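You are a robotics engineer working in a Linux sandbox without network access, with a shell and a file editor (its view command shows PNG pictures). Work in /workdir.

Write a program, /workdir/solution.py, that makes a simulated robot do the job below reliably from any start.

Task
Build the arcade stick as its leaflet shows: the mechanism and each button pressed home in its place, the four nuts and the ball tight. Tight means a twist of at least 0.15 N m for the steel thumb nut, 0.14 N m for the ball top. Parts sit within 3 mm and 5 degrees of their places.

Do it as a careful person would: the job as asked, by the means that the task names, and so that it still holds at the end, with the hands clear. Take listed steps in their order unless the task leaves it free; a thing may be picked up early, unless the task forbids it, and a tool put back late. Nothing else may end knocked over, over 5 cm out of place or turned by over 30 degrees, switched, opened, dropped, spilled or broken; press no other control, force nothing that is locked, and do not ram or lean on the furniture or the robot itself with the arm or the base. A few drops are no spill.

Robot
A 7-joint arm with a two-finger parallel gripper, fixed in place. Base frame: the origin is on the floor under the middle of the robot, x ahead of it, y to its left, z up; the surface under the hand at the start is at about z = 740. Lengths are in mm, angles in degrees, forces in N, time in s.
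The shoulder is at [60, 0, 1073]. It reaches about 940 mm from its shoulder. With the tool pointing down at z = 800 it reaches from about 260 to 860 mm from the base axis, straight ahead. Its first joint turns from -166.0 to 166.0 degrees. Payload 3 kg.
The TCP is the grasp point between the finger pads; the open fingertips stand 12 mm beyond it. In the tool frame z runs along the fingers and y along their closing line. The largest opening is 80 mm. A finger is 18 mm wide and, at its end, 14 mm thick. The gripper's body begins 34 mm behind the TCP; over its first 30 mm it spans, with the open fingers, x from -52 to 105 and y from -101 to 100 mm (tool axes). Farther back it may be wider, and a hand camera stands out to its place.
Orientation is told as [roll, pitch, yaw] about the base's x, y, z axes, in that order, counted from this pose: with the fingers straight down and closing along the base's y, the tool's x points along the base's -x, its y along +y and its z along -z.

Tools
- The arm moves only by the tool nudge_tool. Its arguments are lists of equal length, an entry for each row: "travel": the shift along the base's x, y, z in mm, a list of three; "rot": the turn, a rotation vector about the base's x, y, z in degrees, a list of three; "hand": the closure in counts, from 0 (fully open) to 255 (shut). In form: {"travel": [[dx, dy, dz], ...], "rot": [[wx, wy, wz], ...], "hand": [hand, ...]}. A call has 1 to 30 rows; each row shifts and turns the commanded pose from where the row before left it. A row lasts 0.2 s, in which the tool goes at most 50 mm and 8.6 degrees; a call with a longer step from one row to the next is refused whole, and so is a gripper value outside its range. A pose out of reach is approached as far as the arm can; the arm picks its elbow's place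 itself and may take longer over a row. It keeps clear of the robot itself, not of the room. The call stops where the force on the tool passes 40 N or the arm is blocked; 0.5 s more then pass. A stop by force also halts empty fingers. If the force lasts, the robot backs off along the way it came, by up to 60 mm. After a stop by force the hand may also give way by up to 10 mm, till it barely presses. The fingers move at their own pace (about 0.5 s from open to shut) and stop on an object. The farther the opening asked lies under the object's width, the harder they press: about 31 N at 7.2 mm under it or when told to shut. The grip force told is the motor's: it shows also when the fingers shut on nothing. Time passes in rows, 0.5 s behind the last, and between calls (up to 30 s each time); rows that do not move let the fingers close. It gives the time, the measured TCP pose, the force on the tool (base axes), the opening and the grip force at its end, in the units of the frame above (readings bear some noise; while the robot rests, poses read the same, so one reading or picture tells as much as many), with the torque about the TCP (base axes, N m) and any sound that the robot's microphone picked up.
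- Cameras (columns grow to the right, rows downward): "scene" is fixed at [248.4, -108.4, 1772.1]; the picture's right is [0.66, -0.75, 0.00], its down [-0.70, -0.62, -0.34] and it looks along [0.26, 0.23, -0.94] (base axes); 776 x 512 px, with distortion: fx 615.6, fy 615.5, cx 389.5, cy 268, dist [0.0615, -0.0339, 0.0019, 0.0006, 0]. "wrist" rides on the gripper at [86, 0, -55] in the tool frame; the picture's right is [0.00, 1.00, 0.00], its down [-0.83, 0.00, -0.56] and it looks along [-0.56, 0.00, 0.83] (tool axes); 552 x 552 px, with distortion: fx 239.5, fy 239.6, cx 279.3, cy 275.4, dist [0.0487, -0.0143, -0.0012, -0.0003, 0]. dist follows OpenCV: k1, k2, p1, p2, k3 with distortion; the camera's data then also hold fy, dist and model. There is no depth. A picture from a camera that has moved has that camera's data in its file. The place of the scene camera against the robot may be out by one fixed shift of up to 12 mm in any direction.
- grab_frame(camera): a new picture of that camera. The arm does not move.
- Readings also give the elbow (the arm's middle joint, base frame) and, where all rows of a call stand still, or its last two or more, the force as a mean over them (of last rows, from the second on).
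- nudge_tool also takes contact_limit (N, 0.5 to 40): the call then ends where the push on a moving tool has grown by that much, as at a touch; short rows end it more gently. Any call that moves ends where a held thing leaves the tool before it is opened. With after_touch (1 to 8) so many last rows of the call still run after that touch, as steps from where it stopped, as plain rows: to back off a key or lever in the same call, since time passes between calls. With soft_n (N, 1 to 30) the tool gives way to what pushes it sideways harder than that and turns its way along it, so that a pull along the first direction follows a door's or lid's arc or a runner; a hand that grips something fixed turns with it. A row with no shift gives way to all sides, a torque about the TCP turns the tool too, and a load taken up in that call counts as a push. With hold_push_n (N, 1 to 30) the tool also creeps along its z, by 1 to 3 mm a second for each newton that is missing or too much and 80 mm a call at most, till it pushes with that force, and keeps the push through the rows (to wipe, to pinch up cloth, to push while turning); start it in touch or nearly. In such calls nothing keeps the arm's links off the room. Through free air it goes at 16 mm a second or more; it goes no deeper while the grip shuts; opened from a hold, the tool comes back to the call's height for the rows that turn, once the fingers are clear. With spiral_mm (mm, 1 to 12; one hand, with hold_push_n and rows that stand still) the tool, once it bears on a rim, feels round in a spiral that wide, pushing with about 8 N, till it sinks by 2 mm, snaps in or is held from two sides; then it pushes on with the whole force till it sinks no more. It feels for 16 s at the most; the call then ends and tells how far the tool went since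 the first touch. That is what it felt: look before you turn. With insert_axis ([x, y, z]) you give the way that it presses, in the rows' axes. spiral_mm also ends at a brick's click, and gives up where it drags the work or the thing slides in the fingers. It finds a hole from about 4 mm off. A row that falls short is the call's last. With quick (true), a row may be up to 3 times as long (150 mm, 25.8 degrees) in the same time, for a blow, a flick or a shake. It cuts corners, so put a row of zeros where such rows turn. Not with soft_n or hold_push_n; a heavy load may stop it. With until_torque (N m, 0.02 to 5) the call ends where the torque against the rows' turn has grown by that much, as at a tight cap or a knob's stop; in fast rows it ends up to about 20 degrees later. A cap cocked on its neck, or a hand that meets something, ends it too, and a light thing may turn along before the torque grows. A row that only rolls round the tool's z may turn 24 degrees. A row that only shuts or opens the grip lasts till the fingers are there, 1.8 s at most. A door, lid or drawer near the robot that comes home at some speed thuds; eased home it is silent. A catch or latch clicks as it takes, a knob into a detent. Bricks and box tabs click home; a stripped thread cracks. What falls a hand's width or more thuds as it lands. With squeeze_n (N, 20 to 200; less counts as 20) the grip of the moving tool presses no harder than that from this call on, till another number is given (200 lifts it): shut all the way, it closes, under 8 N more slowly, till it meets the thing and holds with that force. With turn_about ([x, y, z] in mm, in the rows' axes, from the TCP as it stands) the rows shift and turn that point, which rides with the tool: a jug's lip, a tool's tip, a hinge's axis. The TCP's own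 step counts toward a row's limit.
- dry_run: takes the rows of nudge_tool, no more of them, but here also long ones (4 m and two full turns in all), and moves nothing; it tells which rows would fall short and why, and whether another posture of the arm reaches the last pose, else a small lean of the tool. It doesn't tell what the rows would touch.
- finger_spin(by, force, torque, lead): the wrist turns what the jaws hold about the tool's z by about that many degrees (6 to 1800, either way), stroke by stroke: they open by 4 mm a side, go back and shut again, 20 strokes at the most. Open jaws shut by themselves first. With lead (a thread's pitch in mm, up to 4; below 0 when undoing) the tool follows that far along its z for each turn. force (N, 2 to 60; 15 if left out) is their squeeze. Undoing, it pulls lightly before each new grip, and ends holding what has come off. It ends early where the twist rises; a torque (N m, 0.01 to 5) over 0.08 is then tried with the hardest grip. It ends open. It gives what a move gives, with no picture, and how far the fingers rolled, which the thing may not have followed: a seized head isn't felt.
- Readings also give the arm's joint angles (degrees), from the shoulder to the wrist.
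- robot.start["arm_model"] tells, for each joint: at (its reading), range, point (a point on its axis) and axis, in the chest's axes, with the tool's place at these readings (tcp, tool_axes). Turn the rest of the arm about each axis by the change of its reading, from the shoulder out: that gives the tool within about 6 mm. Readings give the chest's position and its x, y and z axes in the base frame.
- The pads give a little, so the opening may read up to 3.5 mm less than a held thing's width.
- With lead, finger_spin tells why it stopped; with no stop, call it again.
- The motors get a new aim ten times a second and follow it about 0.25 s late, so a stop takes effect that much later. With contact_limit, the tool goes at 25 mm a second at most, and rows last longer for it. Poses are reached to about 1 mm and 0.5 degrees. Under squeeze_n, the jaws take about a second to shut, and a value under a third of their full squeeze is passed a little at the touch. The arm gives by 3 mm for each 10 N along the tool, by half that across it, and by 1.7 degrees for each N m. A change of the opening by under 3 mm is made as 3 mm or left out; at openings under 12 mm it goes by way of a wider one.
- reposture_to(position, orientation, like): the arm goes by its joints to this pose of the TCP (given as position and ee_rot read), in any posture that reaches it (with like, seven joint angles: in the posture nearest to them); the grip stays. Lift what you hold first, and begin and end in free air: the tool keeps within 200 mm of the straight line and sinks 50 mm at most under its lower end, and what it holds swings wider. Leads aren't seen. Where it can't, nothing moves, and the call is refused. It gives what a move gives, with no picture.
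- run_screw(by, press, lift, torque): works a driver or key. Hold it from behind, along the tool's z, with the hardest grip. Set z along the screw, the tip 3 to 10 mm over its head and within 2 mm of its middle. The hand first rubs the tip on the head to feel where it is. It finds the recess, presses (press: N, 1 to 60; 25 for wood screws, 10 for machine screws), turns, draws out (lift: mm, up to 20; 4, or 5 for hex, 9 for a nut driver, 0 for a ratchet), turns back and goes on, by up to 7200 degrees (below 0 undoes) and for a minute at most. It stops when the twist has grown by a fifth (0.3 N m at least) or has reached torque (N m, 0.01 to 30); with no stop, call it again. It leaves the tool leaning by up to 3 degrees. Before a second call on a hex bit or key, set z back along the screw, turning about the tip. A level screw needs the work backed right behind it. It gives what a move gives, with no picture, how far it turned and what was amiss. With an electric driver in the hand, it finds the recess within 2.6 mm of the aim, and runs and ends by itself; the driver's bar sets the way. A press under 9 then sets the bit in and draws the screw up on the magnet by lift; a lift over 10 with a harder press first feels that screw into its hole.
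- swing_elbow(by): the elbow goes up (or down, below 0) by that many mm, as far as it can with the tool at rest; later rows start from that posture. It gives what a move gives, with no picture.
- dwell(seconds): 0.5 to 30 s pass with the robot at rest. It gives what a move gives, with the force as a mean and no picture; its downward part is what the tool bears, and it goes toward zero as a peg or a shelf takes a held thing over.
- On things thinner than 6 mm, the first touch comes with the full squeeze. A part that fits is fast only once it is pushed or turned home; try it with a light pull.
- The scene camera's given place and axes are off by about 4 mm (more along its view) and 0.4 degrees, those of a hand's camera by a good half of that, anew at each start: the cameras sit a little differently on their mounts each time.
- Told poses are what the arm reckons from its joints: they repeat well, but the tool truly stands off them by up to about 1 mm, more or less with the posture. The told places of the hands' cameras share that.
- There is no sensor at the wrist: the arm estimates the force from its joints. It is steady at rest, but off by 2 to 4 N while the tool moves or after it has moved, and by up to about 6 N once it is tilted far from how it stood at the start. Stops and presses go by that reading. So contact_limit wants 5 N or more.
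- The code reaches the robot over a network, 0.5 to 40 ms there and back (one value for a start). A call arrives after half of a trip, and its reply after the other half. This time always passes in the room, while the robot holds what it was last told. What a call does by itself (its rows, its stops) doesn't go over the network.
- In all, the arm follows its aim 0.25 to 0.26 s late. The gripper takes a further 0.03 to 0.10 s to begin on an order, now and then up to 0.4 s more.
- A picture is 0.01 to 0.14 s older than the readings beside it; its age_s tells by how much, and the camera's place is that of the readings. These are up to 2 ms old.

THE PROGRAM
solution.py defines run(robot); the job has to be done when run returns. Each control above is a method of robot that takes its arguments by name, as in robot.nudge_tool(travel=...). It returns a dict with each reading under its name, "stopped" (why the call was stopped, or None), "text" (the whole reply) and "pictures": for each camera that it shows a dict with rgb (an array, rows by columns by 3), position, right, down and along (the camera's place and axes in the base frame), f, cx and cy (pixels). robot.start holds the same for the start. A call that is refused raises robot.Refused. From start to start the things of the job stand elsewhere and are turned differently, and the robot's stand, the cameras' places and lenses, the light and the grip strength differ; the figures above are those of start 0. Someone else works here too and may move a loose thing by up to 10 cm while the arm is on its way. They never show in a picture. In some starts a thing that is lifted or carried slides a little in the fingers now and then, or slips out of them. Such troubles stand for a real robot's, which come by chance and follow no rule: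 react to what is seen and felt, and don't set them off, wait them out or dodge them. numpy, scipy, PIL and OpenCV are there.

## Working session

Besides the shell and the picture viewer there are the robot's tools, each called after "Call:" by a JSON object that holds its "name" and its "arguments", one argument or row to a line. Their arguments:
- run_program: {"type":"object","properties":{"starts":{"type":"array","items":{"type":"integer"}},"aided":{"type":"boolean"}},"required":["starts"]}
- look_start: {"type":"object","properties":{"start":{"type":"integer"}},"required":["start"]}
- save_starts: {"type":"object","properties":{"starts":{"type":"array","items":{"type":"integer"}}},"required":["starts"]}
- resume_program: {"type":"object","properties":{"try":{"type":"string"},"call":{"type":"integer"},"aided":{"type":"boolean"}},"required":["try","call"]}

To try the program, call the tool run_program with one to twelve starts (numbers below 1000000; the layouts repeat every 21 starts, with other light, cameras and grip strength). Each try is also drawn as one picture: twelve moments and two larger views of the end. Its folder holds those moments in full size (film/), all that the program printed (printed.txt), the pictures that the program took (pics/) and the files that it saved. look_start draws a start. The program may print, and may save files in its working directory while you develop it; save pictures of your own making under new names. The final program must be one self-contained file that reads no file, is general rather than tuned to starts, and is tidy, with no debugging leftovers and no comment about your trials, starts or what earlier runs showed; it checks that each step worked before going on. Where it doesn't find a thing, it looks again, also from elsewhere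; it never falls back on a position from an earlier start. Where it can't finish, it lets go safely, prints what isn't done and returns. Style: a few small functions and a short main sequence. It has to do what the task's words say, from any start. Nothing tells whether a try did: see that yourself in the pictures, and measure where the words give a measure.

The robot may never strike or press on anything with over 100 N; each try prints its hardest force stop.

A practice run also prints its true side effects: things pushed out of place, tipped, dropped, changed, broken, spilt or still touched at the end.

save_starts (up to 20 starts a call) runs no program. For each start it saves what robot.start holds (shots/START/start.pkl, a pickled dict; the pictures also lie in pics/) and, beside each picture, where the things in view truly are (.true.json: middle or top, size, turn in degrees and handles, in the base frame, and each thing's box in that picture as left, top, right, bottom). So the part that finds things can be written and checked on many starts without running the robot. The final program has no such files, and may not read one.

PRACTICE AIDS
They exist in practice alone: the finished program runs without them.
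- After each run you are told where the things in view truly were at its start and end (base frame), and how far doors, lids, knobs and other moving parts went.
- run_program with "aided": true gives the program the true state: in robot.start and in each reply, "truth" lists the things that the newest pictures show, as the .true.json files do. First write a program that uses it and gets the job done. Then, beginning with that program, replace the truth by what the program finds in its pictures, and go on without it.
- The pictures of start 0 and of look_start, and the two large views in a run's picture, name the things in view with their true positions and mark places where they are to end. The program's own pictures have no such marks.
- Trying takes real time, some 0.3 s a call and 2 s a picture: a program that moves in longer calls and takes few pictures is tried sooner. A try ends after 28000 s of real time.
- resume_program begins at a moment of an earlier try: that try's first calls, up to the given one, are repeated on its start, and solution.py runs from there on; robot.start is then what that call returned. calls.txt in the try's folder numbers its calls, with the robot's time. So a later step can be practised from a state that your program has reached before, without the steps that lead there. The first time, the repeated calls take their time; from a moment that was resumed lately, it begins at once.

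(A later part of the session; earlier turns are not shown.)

```bash
cd /workdir && sed -n 1,420p solution.py
```

```text
"""Builds the arcade stick as its leaflet shows.

The scene camera shows roughly where the kit lies. The wrist camera then measures the case, and finds each loose part
by fitting a model of its edges and colours to pictures from two or more sides. In the leaflet's order, each part is
fetched, stood upright if need be, felt into its seat, and pressed home or screwed tight. Sound, force and a last look
tell whether it is home; if not, the part is looked for anew and the step is tried again.

Lengths are in mm, angles in degrees, forces in N and twists in N m.
"""
import re
from collections import Counter, namedtuple
from contextlib import suppress
from dataclasses import dataclass
from itertools import islice, product

import cv2
import numpy as np
from scipy.optimize import linear_sum_assignment
from scipy.spatial.transform import Rotation

# ---- The arm ---------------------------------------------------------------------------------------------

UP = np.array([0.0, 0.0, 1.0])


class Failed(Exception):
    """A step could not be done."""


class OutOfReach(Failed):
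    """The arm fell short of a pose."""


class Missing(Failed):
    """A part did not show, from wherever it was looked for."""


def turn(vector):
    return Rotation.from_rotvec(vector, degrees=True).as_matrix()


def heading(angle):
    return np.array([np.cos(np.radians(angle)), np.sin(np.radians(angle)), 0.0])


def bearing(vector):
    return np.degrees(np.arctan2(vector[1], vector[0]))


def wrap(angle):
    return (angle + 180.0) % 360.0 - 180.0


def pose_at(point, yaw, pitch=0.0, roll=0.0):
    """A tool pose [x, y, z, roll, pitch, yaw]. The camera trails the heading yaw; pitch > 0 raises it."""
    return np.array([*point, roll, pitch, yaw], float)


def tool_axes(pose):
    return Rotation.from_euler("yxz", pose[[4, 3, 5]], degrees=True).as_matrix() * [-1.0, 1.0, -1.0]


def raised(pose, height):
    return pose + [0, 0, height, 0, 0, 0]


class Place:
    """A frame: its origin and its axes, as columns. A part's origin is the middle of its foot."""

    def __init__(self, point, axes=np.eye(3)):
        self.point, self.axes = np.array(point, float), axes

    def __matmul__(self, other):
        return Place(self.at(other.point), self.axes @ other.axes)

    def at(self, points):
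        return self.point + np.asarray(points) @ self.axes.T

    def inverse(self):
        return Place(-self.point @ self.axes, self.axes.T)

    def moved(self, change, pivot):
        spin = turn(change[3:6])
        return Place(pivot + change[:3] + spin @ (self.point - pivot), spin @ self.axes)

    def tilted_to(self, tilt, pivot):
        """The frame turned about a level line through the pivot till it has this tilt."""
        hinge = heading(bearing(self.axes[:, 2]) + 90)
        return self.moved(np.r_[0, 0, 0, (tilt - self.tilt) * hinge], pivot)

    @property
    def tilt(self):
        return np.degrees(np.arccos(np.clip(self.axes[2, 2], -1, 1)))

    @property
    def yaw(self):
        return bearing(self.axes[:, 0])


def tool_place(pose):
    return Place(pose[:3], tool_axes(pose))


def tool_pose(place):
    pitch, roll, yaw = Rotation.from_matrix(place.axes * [-1.0, 1.0, -1.0]).as_euler("yxz", degrees=True)
    return pose_at(place.point, yaw, pitch, roll)


class Kinematics:
    """Tells whether the arm reaches a pose (base frame) with room left in its joints."""

    def __init__(self, start):
        model, chest = start["arm_model"], np.array(start["chest position"])
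        self.zero = np.array(model["at"])
        self.low, self.high = np.array(model["range"]).T
        self.low[3] = 33.0      # with the elbow any straighter, the arm is as good as stretched
        self.points, self.axes = np.array(model["point"]) + chest, np.array(model["axis"])
        self.tcp, self.tool = np.array(model["tcp"]) + chest, np.array(model["tool_axes"]).T

    def forward(self, joints):
        spin, shift, points, axes = np.eye(3), np.zeros(3), [], []
        steps = turn(self.axes * (joints - self.zero)[:, None])
        for point, axis, step in zip(self.points, self.axes, steps):
            points.append(spin @ point + shift)
            axes.append(spin @ axis)
            spin, shift = spin @ step, shift + spin @ (point - step @ point)
        return spin @ self.tcp + shift, spin @ self.tool, np.array(points), np.array(axes)

    def solve(self, pose):
        """Joint angles, their least distance from a limit, and the wrist's place."""
        side = bearing(pose[:2] - self.points[0, :2])
        joints = np.array([side, 25.0, 0.0, 115.0, 0.0, 40.0, side - pose[5]])
        for share in (0, 0, 0, 0.2, 0.4, 0.6, 0.8, 1, 1, 1, 1, 1, 1, 1):
            tcp, tool, points, axes = self.forward(joints)
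            wanted = tool_axes(pose * [1, 1, 1, share, share, 1])
            error = np.r_[pose[:3] - tcp, 300 * Rotation.from_matrix(wanted @ tool.T).as_rotvec()]
            jacobian = np.vstack([np.cross(axes, tcp - points).T, 300 * axes.T])
            step = np.degrees(jacobian.T @ np.linalg.solve(jacobian @ jacobian.T + 200 * np.eye(6), error))
            joints = joints + step * min(1.0, 30 / (np.abs(step).max() + 1e-9))
            joints[3] = max(joints[3], self.low[3] + (20 if share < 1 else 0))
        room = min((joints - self.low).min(), (self.high - joints).min())
        return joints, (room if np.linalg.norm(error) < 2 else -90.0), points[5]


class Arm:
    """The robot's controls, with all poses in a frame that lies on the table."""

    def __init__(self, robot):
        self.robot, self.kinematics = robot, Kinematics(robot.start)
        self.origin, self.angle = np.array([0.0, 0.0, 740.0]), 0.0
        self.hand, self.clip = 0, None      # the closure asked for, and the last sound of a clip: snap or pop
        self.note(robot.start)

    def note(self, reply):
        self.reply = reply
        self.clip = [self.clip, *re.findall(r"snap|pop", "".join(re.findall(r"heard:.*", reply.get("text", ""))))][-1]
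        self.pitch, self.roll, yaw = Rotation.from_euler("xyz", reply["ee_rot"], degrees=True).as_euler("yxz", True)
        rough = bearing(reply["position"]) - reply["joint angles"][6]
        self.base_yaw = rough + wrap(yaw - rough)
        return reply

    @property
    def frame(self):
        return turn(self.angle * UP)

    @property
    def table(self):
        return Place(self.origin, self.frame)

    @property
    def pose(self):
        point = (np.array(self.reply["position"]) - self.origin) @ self.frame
        return np.r_[point, self.roll, self.pitch, self.base_yaw - self.angle]

    @property
    def width(self):
        return self.reply["width"]

    def is_at(self, pose):
        return np.linalg.norm((self.pose - pose)[:3]) < 2.5 and np.abs(self.pose - pose)[3:].max() < 2

    def in_base(self, pose):
        return np.r_[self.origin + self.frame @ pose[:3], pose[3:5], pose[5] + self.angle]

    def easy_yaw(self, point):
        """The yaw that leaves the last joint in the middle of its range."""
        return bearing(self.origin + self.frame @ point[:3]) - self.angle + 45.0

    def unwound(self, pose):
        middle = self.easy_yaw(pose)
        return np.r_[pose[:5], middle + wrap(pose[5] - middle)]

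    def reach(self, pose):
        _, room, wrist = self.kinematics.solve(self.in_base(pose))
        return room, (wrist - self.origin) @ self.frame

    def rows(self, travel, rot, **options):
        """Runs rows; True where none of them was stopped."""
        travel, rot = np.array(travel) @ self.frame.T, np.array(rot) @ self.frame.T
        for i in range(0, len(travel), 30):
            part = slice(i, i + 30)
            self.note(self.robot.nudge_tool(travel=travel[part].tolist(), rot=rot[part].tolist(),
                                            hand=[self.hand] * len(travel[part]), **options))
            if self.reply["stopped"]:
                return False
        return True

    def move(self, *poses, step=45.0, **options):
        """Straight lines through the poses, easing into and out of each."""
        path = [self.pose]
        for goal in poses:
            start, change = path[-1], goal - path[-1]
            length = max(np.linalg.norm(change[:3]) / step, np.linalg.norm(change[3:]) / 8.0)
            if np.abs(change).max() < 1 and goal is not poses[-1]:
                continue
            count = int(np.ceil(length)) + (2 if length > 1.5 and step > 10 else 0)
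            weights = np.ones(max(count, 1))
            if count > np.ceil(length):
                weights[[0, -1]] = 0.35
            path += [start + change * share for share in np.cumsum(weights) / weights.sum()]
        axes = [tool_axes(pose) for pose in path]
        rot = [Rotation.from_matrix(b @ a.T).as_rotvec(degrees=True) for a, b in zip(axes, axes[1:])]
        return self.rows(np.diff(np.array(path)[:, :3], axis=0), rot, **options)

    def shift(self, vector, step=20.0, **options):
        count = max(1, int(np.ceil(np.linalg.norm(vector) / step)))
        return self.rows([np.array(vector) / count] * count, np.zeros((count, 3)), **options)

    def settle(self, pose, within=0.4):
        """Takes up the last fraction of a millimetre."""
        for _ in range(4):
            error = pose - self.pose
            if np.linalg.norm(error[:2]) < within and abs(error[2]) < 2 * within and np.abs(error[3:]).max() < 0.4:
                return
            self.move(self.pose + (0.8 if np.abs(error).max() < 1.5 else 1.0) * error)

    def drift(self, pose):
        """How far the joints are from the usual posture at this upright pose, and how far the hand would stray on the way."""
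        pose, joints = self.in_base(pose), np.array(self.reply["joint angles"])
        usual = self.kinematics.solve(pose)[0]
        tcp, tool, _, _ = self.kinematics.forward((usual + joints) / 2)
        return np.abs(usual - joints).max(), np.linalg.norm(tcp - pose[:3]) + 110 * np.hypot(*tool[:2, 2])

    def swivel(self, pose):
        """Turns the upright tool on the spot, and goes back to the usual posture as it does."""
        pose = self.in_base(pose)
        joints, room, _ = self.kinematics.solve(pose)
        if room > 0:
            with suppress(self.robot.Refused):
                self.note(self.robot.reposture_to(position=pose[:3].tolist(), orientation=[0.0, 0.0, wrap(pose[5])],
                                                  like=joints.tolist()))

    def open(self, width, **options):
        self.hand = int(round(255 * (1 - min(width, 80.0) / 80.0)))
        self.shift([0, 0, 0], **options)

    def shut(self, squeeze=200):
        self.open(0.0, squeeze_n=squeeze)
        return self.width


# ---- The room --------------------------------------------------------------------------------------------

# Heights above the table and places in the kit's frame: origin under the middle of the case,
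# x along the case to the right, y towards the leaflet.
MAT, FLOOR, RIM, TOP = 10.7, 19.5, 63.0, 67.0
FRONT, WALL = -230.0, 660.0     # the table's front edge, and the wall at its right end
STUDS = [(116, 71), (-116, 71), (116, -71), (-116, -71)]
STICK = (-70, -4)
BUTTON_HOLES = [("green", 6, -30), ("red", 44, -22), ("yellow", 82, -26), ("red", 6, 10), ("yellow", 44, 18),
                ("blue", 82, 14), ("white", 0, 58), ("white", 38, 58)]


def box_points(low, high, gap=9.0):
    grids = [np.linspace(a, b, max(2, int(np.ceil((b - a) / gap)) + 1)) for a, b in zip(low, high)]
    points = np.stack(np.meshgrid(*grids), -1).reshape(-1, 3)
    return points[((points == low) | (points == high)).any(1)]


HAND = np.vstack([
    box_points((-20, -102, -60), (20, 102, -34), 13), box_points((-22, -102, -100), (22, 102, -70), 22),
    box_points((-52, -46, -90), (-31, 46, -55), 16), box_points((-48, -48, -200), (48, 48, -105), 24),
    box_points((-13, -13, -26), (13, 13, 0), 13) @ turn([0, 34, 0]) + [87, 0, -56]])


def finger_points(width):
    one = np.vstack([box_points((-9, 0, -8), (9, 14, 12), 7), box_points((-10, 8, -22), (10, 22, -8), 10),
                     box_points((-10, 10, -34), (10, 27, -22), 10)]) + [0, width / 2, 0]
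    return np.vstack([one, one * [1, -1, 1]])


def block(x, y, half_x, half_y, top, angle=0.0, radius=0.0, lean=0.0):
    """An obstacle that stands on the table: a rectangle grown by a radius. It may lean towards y, by so much of its height."""
    return np.array([x, y, half_x, half_y, top, angle, radius, lean], float)


def post(x, y, radius, top):
    return block(x, y, 0, 0, top, radius=radius)


GROUND = [block(0, 0, 3000, 3000, 0), block(-2.5, -35, 433, 165, MAT), block(293, 27, 118, 54, 21),
          block(0, 0, 130, 85, FLOOR)]
STRAYS = block(0, 0, 3000, 3000, 55)     # as high as a loose part that someone may have moved anywhere
FIXTURES = [*[block(0, y, 130, 5, RIM) for y in (-80.5, 80.5)], *[block(x, 0, 5, 85, RIM) for x in (-125.5, 125.5)],
            *[block(x, y, 13, 13, RIM) for x, y in STUDS], *[post(x, y, 3, 74) for x, y in STUDS],
            post(-70, -40, 3, 30), post(-70, 32, 3, 30), post(14, 0, 6, 33), post(82, 0, 6, 33),
            post(200, -115, 4, 26), post(270, -115, 9, 23), post(270, -115, 5, 32), post(345, -115, 3, 19),
            block(-203, 32, 12, 80, 35), block(-393, 32, 12, 80, 35), block(-335, -140, 30, 20, 23)]


def beside(points, blocks):
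    """For each block and point: how far the point is outside the block's ground plan."""
    x, y, half_x, half_y, _, angle, radius, lean = np.array(blocks).T[:, :, None]
    dx, dy = points[:, 0] - x, points[:, 1] - y - lean * points[:, 2]
    c, s = np.cos(np.radians(angle)), np.sin(np.radians(angle))
    u, v = np.abs(c * dx + s * dy) - half_x, np.abs(c * dy - s * dx) - half_y
    return np.hypot(np.maximum(u, 0), np.maximum(v, 0)) + np.minimum(np.maximum(u, v), 0) - radius


def gaps(points, blocks):
    """Each point's distance from the nearest obstacle."""
    aside, above = beside(points, blocks), points[:, 2] - np.array(blocks)[:, 4:5]
    return (np.hypot(np.maximum(aside, 0), np.maximum(above, 0)) + np.minimum(np.maximum(aside, above), 0)).min(0)


# ---- Shapes ----------------------------------------------------------------------------------------------

# Ranges of hue, saturation and brightness, measured against the picture's white.
COLOURS = {
    "red": (-16, 16, 0.62, 2, 0.10, 9), "yellow": (40, 66, 0.58, 2, 0.30, 9), "green": (100, 170, 0.42, 2, 0.10, 9),
    "blue": (215, 250, 0.66, 2, 0.12, 9), "white": (-400, 400, -1, 0.24, 0.55, 9), "black": (-400, 400, -1, 0.52, -1, 0.44),
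    "steel": (-400, 400, -1, 0.30, 0.33, 9), "dark": (-400, 400, -1, 0.40, -1, 0.62), "mat": (188, 216, 0.28, 0.72, 0.25, 9),
    "jet": (-400, 400, -1, 0.60, -1, 0.22), "pink": (-35, 2, 0.22, 0.62, 0.40, 9), "wood": (24, 50, 0.28, 0.85, 0.25, 9)}
SHADES = list(COLOURS)


def unit(vectors):
    return vectors / (np.linalg.norm(vectors, axis=-1, keepdims=True) + 1e-12)


def table(*columns):
    return np.hstack([np.broadcast_to(column, (len(columns[0]), np.shape(column)[-1])) for column in columns])


def stations(start, end, gap):
    count = max(1, int(round(np.linalg.norm(np.subtract(end, start)) / gap)))
    return start + (np.arange(count)[:, None] + 0.5) / count * np.subtract(end, start)


class Shape:
    """A part's looks in its own frame. Rows of faces: point, normal, area, colour. Rows of edges: point,
    direction, the normals on both sides, and 1 where the edge shows even within the outline.
    A shiny shape shows only where it faces upwards; elsewhere it mirrors the ground round it."""

    def __init__(self, faces=(), edges=(), solids=(), shiny=False):
        self.faces = np.vstack([np.zeros((0, 8)), *faces])
        self.edges = np.vstack([np.zeros((0, 13)), *edges])
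        self.solids, self.shiny = list(solids), shiny

    def __add__(self, other):
        return Shape([self.faces, other.faces], [self.edges, other.edges], self.solids + other.solids)

    def above(self, height):
        return Shape([self.faces[self.faces[:, 2] >= height]], [self.edges[self.edges[:, 2] >= height]], self.solids, self.shiny)

    def outline(self):
        return Shape([], [self.edges * np.r_[np.ones(12), 0]], self.solids, self.shiny)

    def in_sight(self, points, eye):
        way = points[:, None] + np.arange(0, 60, 1.9)[:, None] * unit(eye - points)[:, None]
        return ~np.any([solid(way).any(1) for solid in self.solids] + [np.zeros(len(points))], axis=0)

    def facing(self, points, normals, eye, up):
        """How squarely the faces at these points show to the eye; 0 or less where they don't."""
        return (unit(eye - points) * normals).sum(1) * (normals @ up > 0.3 if self.shiny else 1)

    def faces_from(self, eye, up, count):
        share = np.cumsum(np.maximum(self.facing(self.faces[:, :3], self.faces[:, 3:6], eye, up) - 0.15, 0) * self.faces[:, 6])
        faces = self.faces[np.searchsorted(share, stations([0], share[-1:], share[-1] / count + 1e-9)[:, 0])]
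        return faces[self.in_sight(faces[:, :3] + 0.5 * faces[:, 3:6], eye)]

    def edges_from(self, eye, up, count):
        one, other = (self.facing(self.edges[:, :3], self.edges[:, i:i + 3], eye, up) > 0 for i in (6, 9))
        edges = self.edges[(one != other) | (one & (self.edges[:, 12] > 0))]
        edges = edges[np.linspace(0, len(edges) - 1, min(count, len(edges))).astype(int)]
        return edges[self.in_sight(edges[:, :3] + 0.7 * unit(edges[:, 6:9] + edges[:, 9:12]), eye)]


def lathe(*profile, shiny=False):
    """A round solid. The profile runs from the foot outwards and up: (radius, height, colour from there on)."""
    corners, faces, edges = np.array([corner[:2] for corner in profile], float), [], []
    steps = unit(np.diff(corners, axis=0))
    normals = steps[:, ::-1] * [1, -1]

    def swept(pair, count, offset=0.0):
        angles = np.radians((np.arange(count) + offset) * 360 / count)
        return np.c_[pair[0] * np.cos(angles), pair[0] * np.sin(angles), np.full(count, pair[1])]

    for i, (radius, _, colour) in enumerate(profile[:-1]):
        before, count = profile[i - 1][2] if i else None, int(radius * 3) + 12
        if radius and (colour or before):
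            edges.append(table(swept(corners[i], count), np.cross(UP, swept((1, 0), count)),
                               swept(normals[i - 1], count), swept(normals[i], count), [colour != before]))
        for spot in stations(corners[i], corners[i + 1], 2.0) if colour else []:
            faces.append(table(swept(spot, 47), swept(normals[i], 47), [spot[0] * 0.27, SHADES.index(colour)]))
            edges.append(table(swept(spot, 47), swept(steps[i], 47), swept(normals[i], 47, -0.5),
                               swept(normals[i], 47, 0.5), [0]))
    section = cv2.fillPoly(np.zeros((512, 128), np.uint8), [np.int32(corners * 4 + [0, 4])], 1)
    return Shape(faces, edges, [lambda p: section[np.clip(p[..., 2] * 4 + 4, 0, 511).astype(int),
                                                  np.minimum(np.hypot(p[..., 0], p[..., 1]) * 4, 127).astype(int)]], shiny)


def slab(half_x, half_y, bottom, top, colour=None, x=0.0, y=0.0, gap=2.5):
    """A box whose outline shows, and its faces where they have a colour."""
    middle, half = np.array([x, y, (top + bottom) / 2]), np.array([half_x, half_y, (top - bottom) / 2])
    faces, edges = [], []
    for a, b, c in (np.roll(np.eye(3), i, 0) for i in range(3)):
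        for u, v in ((b, c), (-b, c), (b, -c), (-b, -c)):
            corner = middle + half * (u + v)
            edges.append(table(stations(corner - 0.92 * half * a, corner + 0.92 * half * a, gap), a, u, v, [0]))
```

```bash
cd /workdir && sed -n 420,800p solution.py
```

```text
            edges.append(table(stations(corner - 0.92 * half * a, corner + 0.92 * half * a, gap), a, u, v, [0]))
        grid = (stations(-half * b, half * b, gap)[:, None] + stations(-half * c, half * c, gap)).reshape(-1, 3)
        for side in (a, -a) if colour else ():
            faces.append(table(middle + grid + half * side, side, [gap ** 2, SHADES.index(colour)]))
    return Shape(faces, edges, [lambda p: (np.abs(p - middle) < half).all(-1)])


def drawn(corners, height, colour=None, gap=2.5, closed=True):
    """A line that shows on a level face, with the colour that it encloses."""
    corners = np.c_[corners, np.full(len(corners), height)]
    sides = list(zip(corners, np.roll(corners, -1, 0)))[:None if closed else -1]
    middle = corners.mean(0)
    faces = [table(middle + 0.5 * (corners - middle), UP, [30.0, SHADES.index(colour)])] if colour else []
    return Shape(faces, [table(stations(a, b, gap), unit(b - a), UP, UP, [1]) for a, b in sides])


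def ring(x, y, radius, height):
    corners = [heading(angle)[:2] for angle in np.linspace(0, 360, int(radius * 2) + 10, endpoint=False)]
    return drawn([x, y] + 1.01 * radius * np.array(corners), height, gap=9.0)


def patch(x, y, half_x, half_y, height, colour, gap):
    """A level face of one colour."""
    grid = stations([-half_x, 0, 0], [half_x, 0, 0], gap)[:, None] + stations([0, -half_y, 0], [0, half_y, 0], gap)
    return Shape([table(grid.reshape(-1, 3) + [x, y, height], UP, [10.0, SHADES.index(colour)])])


# ---- The parts -------------------------------------------------------------------------------------------

def button_shape(colour, body, flange):
    switch = lathe((0, 6, "black"), (3.5, 6, None), (0, 8.5, None)).faces
    switch[:, 6] *= 8       # it alone tells the underside from the top, so it counts for more than its size
    return Shape([switch]) + lathe(
        (0, 8.5, None), (body - 1.3, 8.5, colour), (body, 10.5, colour), (body, 25.5, colour), (flange, 25.5, colour),
        (flange, 28.9, colour), (flange - 1.1, 30, colour), (body - 2.1, 30, colour), (body - 2.1, 34, colour), (0, 34, None))


def ball_shape():
    arc = [(17.5 * np.sin(a), 15.5 - 17.5 * np.cos(a), "red") for a in np.radians(np.linspace(27.7, 180, 18))]
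    return lathe((0, 0, "red"), *arc)


def artwork_shape():
    """The panel's outline and arrows: what still shows of it when it is fitted out."""
    shape = slab(136, 93, 0, 4, "dark", gap=7.0)
    for angle in range(0, 360, 45):
        arrow = np.array([(29.2, -5.4, 0), (41.1, 0, 0), (29.2, 5.4, 0)]) @ turn(angle * UP).T
        shape += drawn(arrow[:, :2] + STICK, 4, "white", gap=4.0)
    return shape


def panel_shape():
    holes = [(*STICK, 11), *[(x, y, 3.75) for x, y in STUDS],
             *[(x, y, 12.3 if colour == "white" else 15.3) for colour, x, y in BUTTON_HOLES]]
    return sum((ring(x, y, radius, 4) for x, y, radius in holes), artwork_shape())


def case_shape():
    shape = patch(0, 0, 60, 30, FLOOR, "dark", 15)
    for side in (1, -1):
        shape += patch(0, side * 80.5, 125, 1, RIM, "wood", 5) + patch(side * 125.5, 0, 1, 80, RIM, "wood", 5)
        for x, y in ((126, 85.2), (98, 75.7)):
            shape += drawn([(-x, side * y), (x, side * y)], RIM, gap=5.0, closed=False)
        for x, y in ((130.2, 81), (120.7, 53)):
            shape += drawn([(side * x, -y), (side * x, y)], RIM, gap=5.0, closed=False)
    return shape


KIT = (patch(0, -150, 420, 40, MAT, "mat", 25) + patch(290, 105, 130, 20, MAT, "mat", 25)
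       + patch(293, 27, 112, 49, 21, "pink", 15) + patch(-298, 32, 125, 85, 39, "dark", 30)
       + patch(0, -80, 125, 1, RIM, "wood", 12) + patch(0, 80, 125, 1, RIM, "wood", 12))
CASE, ARTWORK = case_shape(), artwork_shape()
LEAFLET = (drawn([(-210, 90), (-210, 0), (210, 0), (210, 90)], 0, gap=8.0, closed=False)
           + drawn([(76, 11), (175, 11), (175, 79), (76, 79)], 0) + patch(125, 20, 42, 5, 0, "dark", 8)
           + patch(100, 68, 16, 5, 0, "dark", 8) + patch(-25, 70, 12, 4, 0, "dark", 8)
           + patch(62, 45, 6, 30, 0, "white", 12) + patch(187, 45, 6, 30, 0, "white", 12))
STUD = lathe((0, 0, None), (3, 0, "steel"), (3, 6.5, "steel"), (0, 6.5, None))
SHAFT = lathe((0, 0, None), (6.5, 0, "black"), (6.5, 26, "black"), (4.5, 26, None), (4.5, 27, None), (3, 27, "steel"),
              (3, 34, "steel"), (0, 34, None))      # with its sleeve, over the washer


def attitudes(tilt, step, spin=0.0, sweep=360):
    """The axes of a part at this tilt, all the way round."""
    return [turn(angle * UP) @ turn([0, tilt, 0]) @ turn(spin * UP) for angle in range(0, sweep, step)]


@dataclass(eq=False)
class Part:
    name: str
    colour: str
    shape: Shape
    grip: tuple             # where the TCP takes it from above
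    width: float            # what the fingers hold there
    lying: float = 90.0     # its tilt when it lies on its side
    waist: float = None     # the height on its axis at which it is taken when it doesn't stand
    leeway: float = 0.0     # the tilt from which it still falls upright
    perch: float = None     # the height of the stand on which it comes
    yaws: tuple = None      # the tool's yaws that suit it, each with the height that it adds; any, for a round part
    rests: list = None      # the attitudes in which it can lie
    reversible: bool = False
    spare: float = 12.0     # how much wider the fingers open
    squeeze: float = 200.0
    sure: float = 0.66      # the match from which a close look counts as having found it

    def __post_init__(self):
        self.body = np.vstack([self.shape.edges[::len(self.shape.edges) // 150 + 1, :3], [0, 0, 0]])
        self.height, self.radius = self.body[:, 2].max(), np.hypot(*self.body[:, :2].T).max()
        faces = self.shape.faces[self.shape.faces[:, 7] == SHADES.index(self.colour)]
        self.middle = np.average(faces[:, :3], axis=0, weights=faces[:, 6]) * UP
        if self.rests is None:
            self.rests = [np.eye(3)] + (attitudes(90, 15, sweep=180) if self.reversible else
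                                        [turn([180, 0, 0])] + attitudes(self.lying, 20))

    def resting(self, axes, point, height):
        foot = point - axes @ self.middle
        return Place([*foot[:2], height - (self.body @ axes[2]).min()], axes)

    def blocks(self, place):
        """The obstacles that it makes, in layers from the top down."""
        points = place.at(self.body)
        top, depth, result = points[:, 2].max(), np.ptp(points[:, 2]), []
        upper = 0.35 if self.yaws and place.tilt > 60 else 0.5
        levels = top - depth * (np.array([0, upper, 1]) if self.waist else np.linspace(0, 1, int(depth / 14) + 3))
        for height, bottom in zip(levels, levels[1:]):
            layer = points[points[:, 2] > bottom - 0.01]
            (x, y), sides, angle = cv2.minAreaRect(np.float32(layer[:, :2]))
            radius = min(sides) / 2 * (0.1 if self.yaws else max(0.3, abs(place.axes[2, 2])))
            result.append(block(x, y, sides[0] / 2 - radius, sides[1] / 2 - radius, height, angle, radius))
        return result


MECHANISM = Part(
    "joystick mechanism", "black",
    slab(45, 25.7, 0, 2.4) + slab(24.5, 24.3, 2.4, 30, "black") + ring(36, 0, 2.8, 2.4) + ring(-36, 0, 2.8, 2.4)
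    + lathe((0, 30, None), (14.5, 30, "steel"), (14.5, 35, "steel"), (4.5, 35, "steel"), (4.5, 77, None),
            (3, 77, "steel"), (3, 84, None), (0, 84, None)),
    (0, 0, 62), 9, lying=95, waist=57, yaws=((0, 0), (90, 0), (180, 0), (270, 0)), spare=20,
    rests=attitudes(0, 10, sweep=180) + attitudes(95, 10, spin=90) + attitudes(116, 15))
BOARD = Part(
    "encoder board", "green",
    slab(42, 23, 0, 1.6, "green") + slab(7.3, 8, 1.6, 13, "steel") + ring(34, 0, 2.6, 1.6) + ring(-34, 0, 2.6, 1.6)
    + slab(31, 2.3, 1.6, 7.5, "steel", y=19) + slab(31, 2.3, 1.6, 7.5, "steel", y=-19),
    (0, 0, 16.5), 16, perch=23, yaws=((90, 0), (270, 0), (0, 4.5), (180, 4.5)), rests=attitudes(0, 6, sweep=180))
PANEL = Part("control panel", "dark", panel_shape(), (6, -67.7, 6), 50.6, perch=35, yaws=((180, 0), (180, 5.5)), spare=11,
             rests=attitudes(0, 3))
NUT = Part("thumb nut", "steel",
           lathe(*[(*corner, "steel") for corner in ((3, 0), (6, 0), (6, 3), (10, 3), (10, 11))], (3, 11, None), (3, 0, None),
                 shiny=True),
           (0, 0, 15), 20, waist=3.5, leeway=30, squeeze=20, sure=0.84)
BUTTONS = {colour: Part(colour + " button", colour, button_shape(colour, body, flange), (0, 0, 34), 2 * flange,
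                        lying=84, waist=25, perch=13)
           for colours, body, flange in ((("red", "yellow", "green", "blue"), 14.5, 16.4), (["white"], 11.5, 13.8))
           for colour in colours}
SLEEVE = Part("shaft sleeve", "black", lathe((0, 0, "black"), (6.5, 0, "black"), (6.5, 40, "black"), (0, 40, None)),
              (0, 0, 38), 13, waist=30, reversible=True, sure=0.78)
WASHER = Part("dust washer", "white", lathe((7, 0, "white"), (19, 0, None), (19, 2, "white"), (7, 2, None), (7, 0, None)),
              (0, 0, 9), 38, perch=23, rests=[np.eye(3)], reversible=True)
BALL = Part("ball top", "red", ball_shape(), (0, 0, 18.5), 35, waist=15.5, rests=[np.eye(3)], squeeze=20)


# ---- Sight -----------------------------------------------------------------------------------------------

class View:
    """A picture with its camera. The mount corrects the told place of the camera, in the camera's own axes."""

    def __init__(self, picture, frame, mount=np.zeros(6), hand=None):
        axes = Rotation.from_matrix(np.array([picture[key] for key in ("right", "down", "along")]).T).as_matrix()
        self.told, self.up = frame.inverse() @ Place(picture["position"], axes), frame.axes[2]
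        self.set_mount(mount)
        self.focus, self.middle = np.array([picture["f"], picture["fy"]]), np.array([picture["cx"], picture["cy"]])
        self.distortion, self.size = picture["dist"], np.array(picture["rgb"].shape[1::-1])
        self.image = cv2.GaussianBlur(picture["rgb"].astype(np.float32), (0, 0), 0.6)
        self.free = np.pad(np.ones(self.size[::-1] - 8, np.uint8), 4)
        white = self.image[self.image.sum(2) >= np.median(self.image.sum(2))]
        if hand:
            white = self.cover(*hand)
        self.image *= 200 / np.median(white, axis=0)
        self.shades = self.classify()

    def set_mount(self, mount):
        self.camera = self.told @ Place(mount[:3], turn(mount[3:]))

    def cover(self, tool, width):
        """Rules out what the gripper hides; gives the pixels of its white body."""
        body = self.project(tool.at([13, 0, -35]))[1].astype(int)
        self.free[body - 5:] = 0
        for side in (1, -1):
            for low, high in (((-10, -1, -9), (10, 16, 13)), ((-11, 6, -22), (11, 25, -6)), ((-11, 8, -35), (11, 33, -20))):
                corners = (box_points(low, high, 99) + [0, width / 2, 0]) * [1, side, 1]
                cv2.fillConvexPoly(self.free, cv2.convexHull(np.int32(self.project(tool.at(corners)))), 0)
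        return self.image[body + 15:].reshape(-1, 3)

    def classify(self):
        hue, saturation, brightness = cv2.split(cv2.cvtColor(self.image / 200, cv2.COLOR_RGB2HSV))
        measures = ((hue + 60) % 360 - 60, 8.0), (saturation * np.minimum(1, brightness / 0.2), 0.14), (brightness, 0.14)
        return np.stack([np.prod([np.clip(np.minimum(value - low, high - value) / soft + 0.5, 0, 1)
                                  for (value, soft), low, high in zip(measures, limits[::2], limits[1::2])], axis=0)
                         for limits in COLOURS.values()], axis=-1)

    def project(self, points, mount=None):
        camera = self.camera if mount is None else self.camera @ Place(mount[:3], turn(mount[3:]))
        local = (points - camera.point) @ camera.axes
        x, y = np.moveaxis(local[..., :2] / np.maximum(local[..., 2:], 1e-3), -1, 0)
        k1, k2, p1, p2, k3 = self.distortion
        square = np.minimum(x * x + y * y, 3)
        gain = 1 + square * (k1 + square * (k2 + square * k3)) + 2 * (p1 * y + p2 * x)
        return np.clip(np.stack([x * gain + p2 * square, y * gain + p1 * square], -1) * self.focus + self.middle, -9e3, 9e3)

    def cells(self, pixels):
        return tuple(np.moveaxis(np.clip(pixels + 0.5, 0, self.size - 1).astype(int)[..., ::-1], -1, 0))

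    def eye(self, place):
        """The camera's place, and the way up, in the frame of a part."""
        return place.inverse().at(self.camera.point), self.up @ place.axes

    def across(self, points, directions):
        """Pixels of edge points, the edges' normals in the picture, and pixels per millimetre there."""
        pixels = self.project(points)
        normals = unit(self.project(points + 0.1 * directions) - pixels)[..., ::-1] * [1, -1]
        return pixels, normals, self.focus[0] / np.abs((points - self.camera.point) @ self.camera.axes[:, 2]).clip(20)

    def find_edges(self, points, directions, reach):
        """The edges next to those expected: their pixels, normals and clearness; NaN where none can be seen."""
        pixels, normals, scale = self.across(points, directions)
        reach = max(2.0, reach * np.median(scale))
        offsets = np.arange(-reach - 1.5, reach + 1.6, 0.25)
        probes = np.float32(pixels[:, None] + offsets[:, None] * normals[:, None])
        profile = cv2.remap(self.image, probes, None, cv2.INTER_LINEAR)
        slope, offsets = np.linalg.norm(profile[:, 4:] - profile[:, :-4], axis=-1), offsets[4:-4]
        left, here, right = slope[:, :-4], slope[:, 2:-2], slope[:, 4:]
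        peaks = here * ((here >= slope[:, 1:-3]) & (here >= slope[:, 3:-1]))
        best = np.arange(len(points)), np.argmax(peaks * np.exp(-0.5 * (offsets / reach) ** 2), 1)
        offset = offsets[best[1]] + np.clip((left - right) / (4 * (left + right - 2 * here) - 1e-6), -0.5, 0.5)[best]
        clearness = np.where(self.free[self.cells(pixels)], np.clip((peaks[best] - 3) / 14, 0, 1), np.nan)
        return pixels + offset[:, None] * normals, normals, clearness


def colour_match(shape, view, place, shifts, count=90):
    """For each shift of the place: the summed match of the faces' colours, and the number of them in view."""
    faces = shape.faces_from(*view.eye(place), count)
    cells = view.cells(view.project(place.at(faces[:, :3]) + shifts[:, None]))
    return np.array([(view.shades[(*cells, faces[:, 7].astype(int))] * view.free[cells]).sum(1), view.free[cells].sum(1)])


def edge_match(shape, view, place, shifts, slack, count=90):
    edges = shape.edges_from(*view.eye(place), count)
    points = place.at(edges[:, :3])
    _, normals, scale = view.across(points, edges[:, 3:6] @ place.axes.T)
    pixels, aside = view.project(points + shifts[:, None]), normals * np.maximum(1.2, slack * scale)[:, None]
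    step = view.image[view.cells(pixels + aside)] - view.image[view.cells(pixels - aside)]
    contrast, free = np.abs(step).sum(-1), view.free[view.cells(pixels)]
    return np.array([(free * contrast / (contrast + 45)).sum(1), free.sum(1)])


def stands_out(shape, views, place):
    """How far the shape's outline parts it from what lies around it, from 0 to 1."""
    total = sum(edge_match(shape.outline(), view, place, np.zeros((1, 3)), 2.5) for view in views)[:, 0]
    return 1.3 * total[0] / (total[1] + 5)


def rough_match(shape, views, place, shifts, slack):
    colours = sum(colour_match(shape, view, place, shifts) for view in views)
    edges = sum(edge_match(shape, view, place, shifts, slack) for view in views)
    return (colours[0] / (colours[1] + 15) + edges[0] / (edges[1] + 15)) / 2


def search(shape, views, places, span, step, keep=1, along=(0, 1)):
    """Slides each of the places over a grid along these axes; gives those that match best, each at its best spot."""
    grid = np.array(list(product(np.arange(-span, span + 0.1, step), repeat=len(along))))
    shifts = grid[np.linalg.norm(grid, axis=1) <= 1.1 * span] @ np.eye(3)[list(along)]
    matches = np.array([rough_match(shape, views, place, shifts, 0.6 * step) for place in places])
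    return [Place(places[i].point + shifts[matches[i].argmax()], places[i].axes) for i in np.argsort(-matches.max(1))[:keep]]


def fit(shape, views, place, slack, reaches=(3.0, 2.0, 1.2, 1.0), count=260):
    """Moves a place till the shape's edges lie on those in the pictures. The slack tells how far it is likely to be
    out: shifts, turns, and six more numbers to correct the mount too. Gives place, match (0 to 1) and mount."""
    slack, change = np.r_[slack, np.zeros(12 - len(slack))], np.zeros(12)
    pivot, basis = place.at(shape.edges[:, :3].mean(0)), np.diag(slack)[slack > 0]
    for reach in reaches:
        now, seen = place.moved(change, pivot), []
        for view in views:
            edges = shape.edges_from(*view.eye(now), count)
            if len(edges):
                seen.append((view, edges[:, :3], *view.find_edges(now.at(edges[:, :3]), edges[:, 3:6] @ now.axes.T, reach)))
        clearness = np.concatenate([row[4] for row in seen] + [[]])
        if np.isfinite(clearness).sum() < 12:
            return place, 0.0, change[6:]

        def misfit(trial):
            return np.concatenate([((view.project(place.moved(trial, pivot).at(points), trial[6:]) - found) * normals).sum(1)
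                                   for view, points, found, normals, _ in seen])

        start = error = misfit(change)
        slopes = np.array([(misfit(change + 1e-3 * row) - start) * 1e3 for row in basis]).T
        for softness in np.array([2.0, 1.0, 0.6, 0.5, 0.5]) * max(reach, 1.0):
            weights = np.nan_to_num(clearness) / (1 + (error / softness) ** 2) * 100 / np.isfinite(clearness).sum()
            step = -np.linalg.solve(slopes.T * weights @ slopes + np.eye(len(basis)),
                                    slopes.T @ (weights * start) + change[slack > 0] / slack[slack > 0])
            error = start + slopes @ step
        change = change + step @ basis
    place = place.moved(change, pivot)
    colours = sum(colour_match(shape, view, place, np.zeros((1, 3)), 300) for view in views)[:, 0]
    return place, (colours[0] / (colours[1] + 8) + np.nanmean(clearness / (1 + (error / 1.2) ** 4))) / 2, change[6:]


# ---- The bench -------------------------------------------------------------------------------------------

Thing = namedtuple("Thing", "part place")


class Bench:
    """The arm at the kit, with what it knows of the parts: loose, in the hand, built in, and still wanted."""

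    def __init__(self, robot):
        self.robot, self.arm, self.mount = robot, Arm(robot), np.zeros(6)
        self.loose, self.held, self.built, self.wanted = [], None, [], [step.part for step in STEPS]
        self.leaflet = block(-20, 254, 280, 100, 310, lean=0.45)     # all the room it may take, till it is measured
        self.taken_at = None    # the pose at which the held part was gripped
        self.placed = []        # the part that was let go at its seat, till it is known to be home
        self.shunned = []       # the poses at which something went wrong
        self.astray = []        # pairs of a part and a point near which it may have fallen
        self.mistaken = []      # the things that a close look did not bear out

    def look(self, frame=Place([0, 0, 0])):
        picture, tool = self.robot.grab_frame(camera="wrist")["pictures"]["wrist"], tool_place(self.arm.pose)
        return View(picture, self.arm.table @ frame, self.mount, (frame.inverse() @ tool, self.arm.width))

    def structure(self):
        return FIXTURES + [self.leaflet] + [b for thing in self.built + self.placed for b in thing.part.blocks(thing.place)]

    def floors(self):
        return GROUND + [thing.part.blocks(thing.place)[0] for thing in self.built if thing.part is PANEL]

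    def ground(self, points, margin=0.0):
        floors = np.array(self.floors())
        return np.where(beside(np.atleast_2d(points), floors) < margin, floors[:, 4:5], 0).max(0)

    def obstacles(self, without=None):
        return self.structure() + [b for thing in self.loose if thing is not without for b in thing.part.blocks(thing.place)]

    def clearance(self, pose, width, blocks, load=None):
        """The room that the hand, its fingers and its load have at this pose, even if the load swings down."""
        tool = tool_place(pose)
        places = [tool @ load.place, (tool @ load.place).tilted_to(0, tool.point)] if load else []
        return gaps(np.vstack([tool.at(HAND), tool.at(finger_points(width)), *[p.at(load.part.body) for p in places]]), blocks).min()

    def mishaps_near(self, pose):
        return sum(np.linalg.norm((pose - other)[:2]) < 25 and np.abs(wrap(pose - other)[3:]).max() < 20 for other in self.shunned)

    def reaches(self, pose):
        room, wrist = self.arm.reach(self.arm.unwound(pose))
        aside = WALL - max(tool_place(pose).at(HAND)[:, 0].max() + 12, wrist[0] + 75)
        return room > 3 and aside > 0 and gaps(wrist[None], GROUND + self.obstacles())[0] > 75

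    def free_above(self, pose, room):
        """The lowest pose over this one that leaves the hand and its load so much room."""
        blocks = GROUND + self.obstacles()
        poses = (raised(pose, rise) for rise in range(0, 300, 5))
        return next((p for p in poses if self.clearance(p, self.arm.width, blocks, self.held) > room), raised(pose, 300))

    def crossing(self, *poses):
        """The poses, raised to the least height at which the hand gets along them."""
        blocks = GROUND + self.obstacles() + [STRAYS] * int(np.linalg.norm((poses[-1] - poses[0])[:2]) > 40)
        way = np.vstack([np.linspace(a, b, int(max(np.linalg.norm((b - a)[:2]) / 15, np.abs(b - a)[3:].max() / 8)) + 2)
                         for a, b in zip(poses, poses[1:])])
        height = way[:, 2].max()
        for pose in way:
            while self.clearance(raised(pose, height - pose[2]), self.arm.width, blocks, self.held) < 10 and height < 500:
                height += 8
        return [raised(pose, height - pose[2]) for pose in poses]

    def turn_towards(self, goal):
        """Takes the hand, upright, over the goal if it reaches there; swivels it to the goal's yaw and the usual posture."""
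        arm, start = self.arm, self.arm.pose
        spot = next((pose[:3] for pose in (goal, start) if np.abs(pose[3:5]).max() < 5
                     or self.reaches(pose_at(pose[:3] + 60 * UP, arm.easy_yaw(pose)))), None)
        if spot is None:
            return
        spot = np.minimum(spot, [WALL - 135, np.inf, np.inf])
        before, after = (pose_at(spot, arm.easy_yaw(spot) + np.clip(pose[5] - arm.easy_yaw(pose), -158, 158))
```

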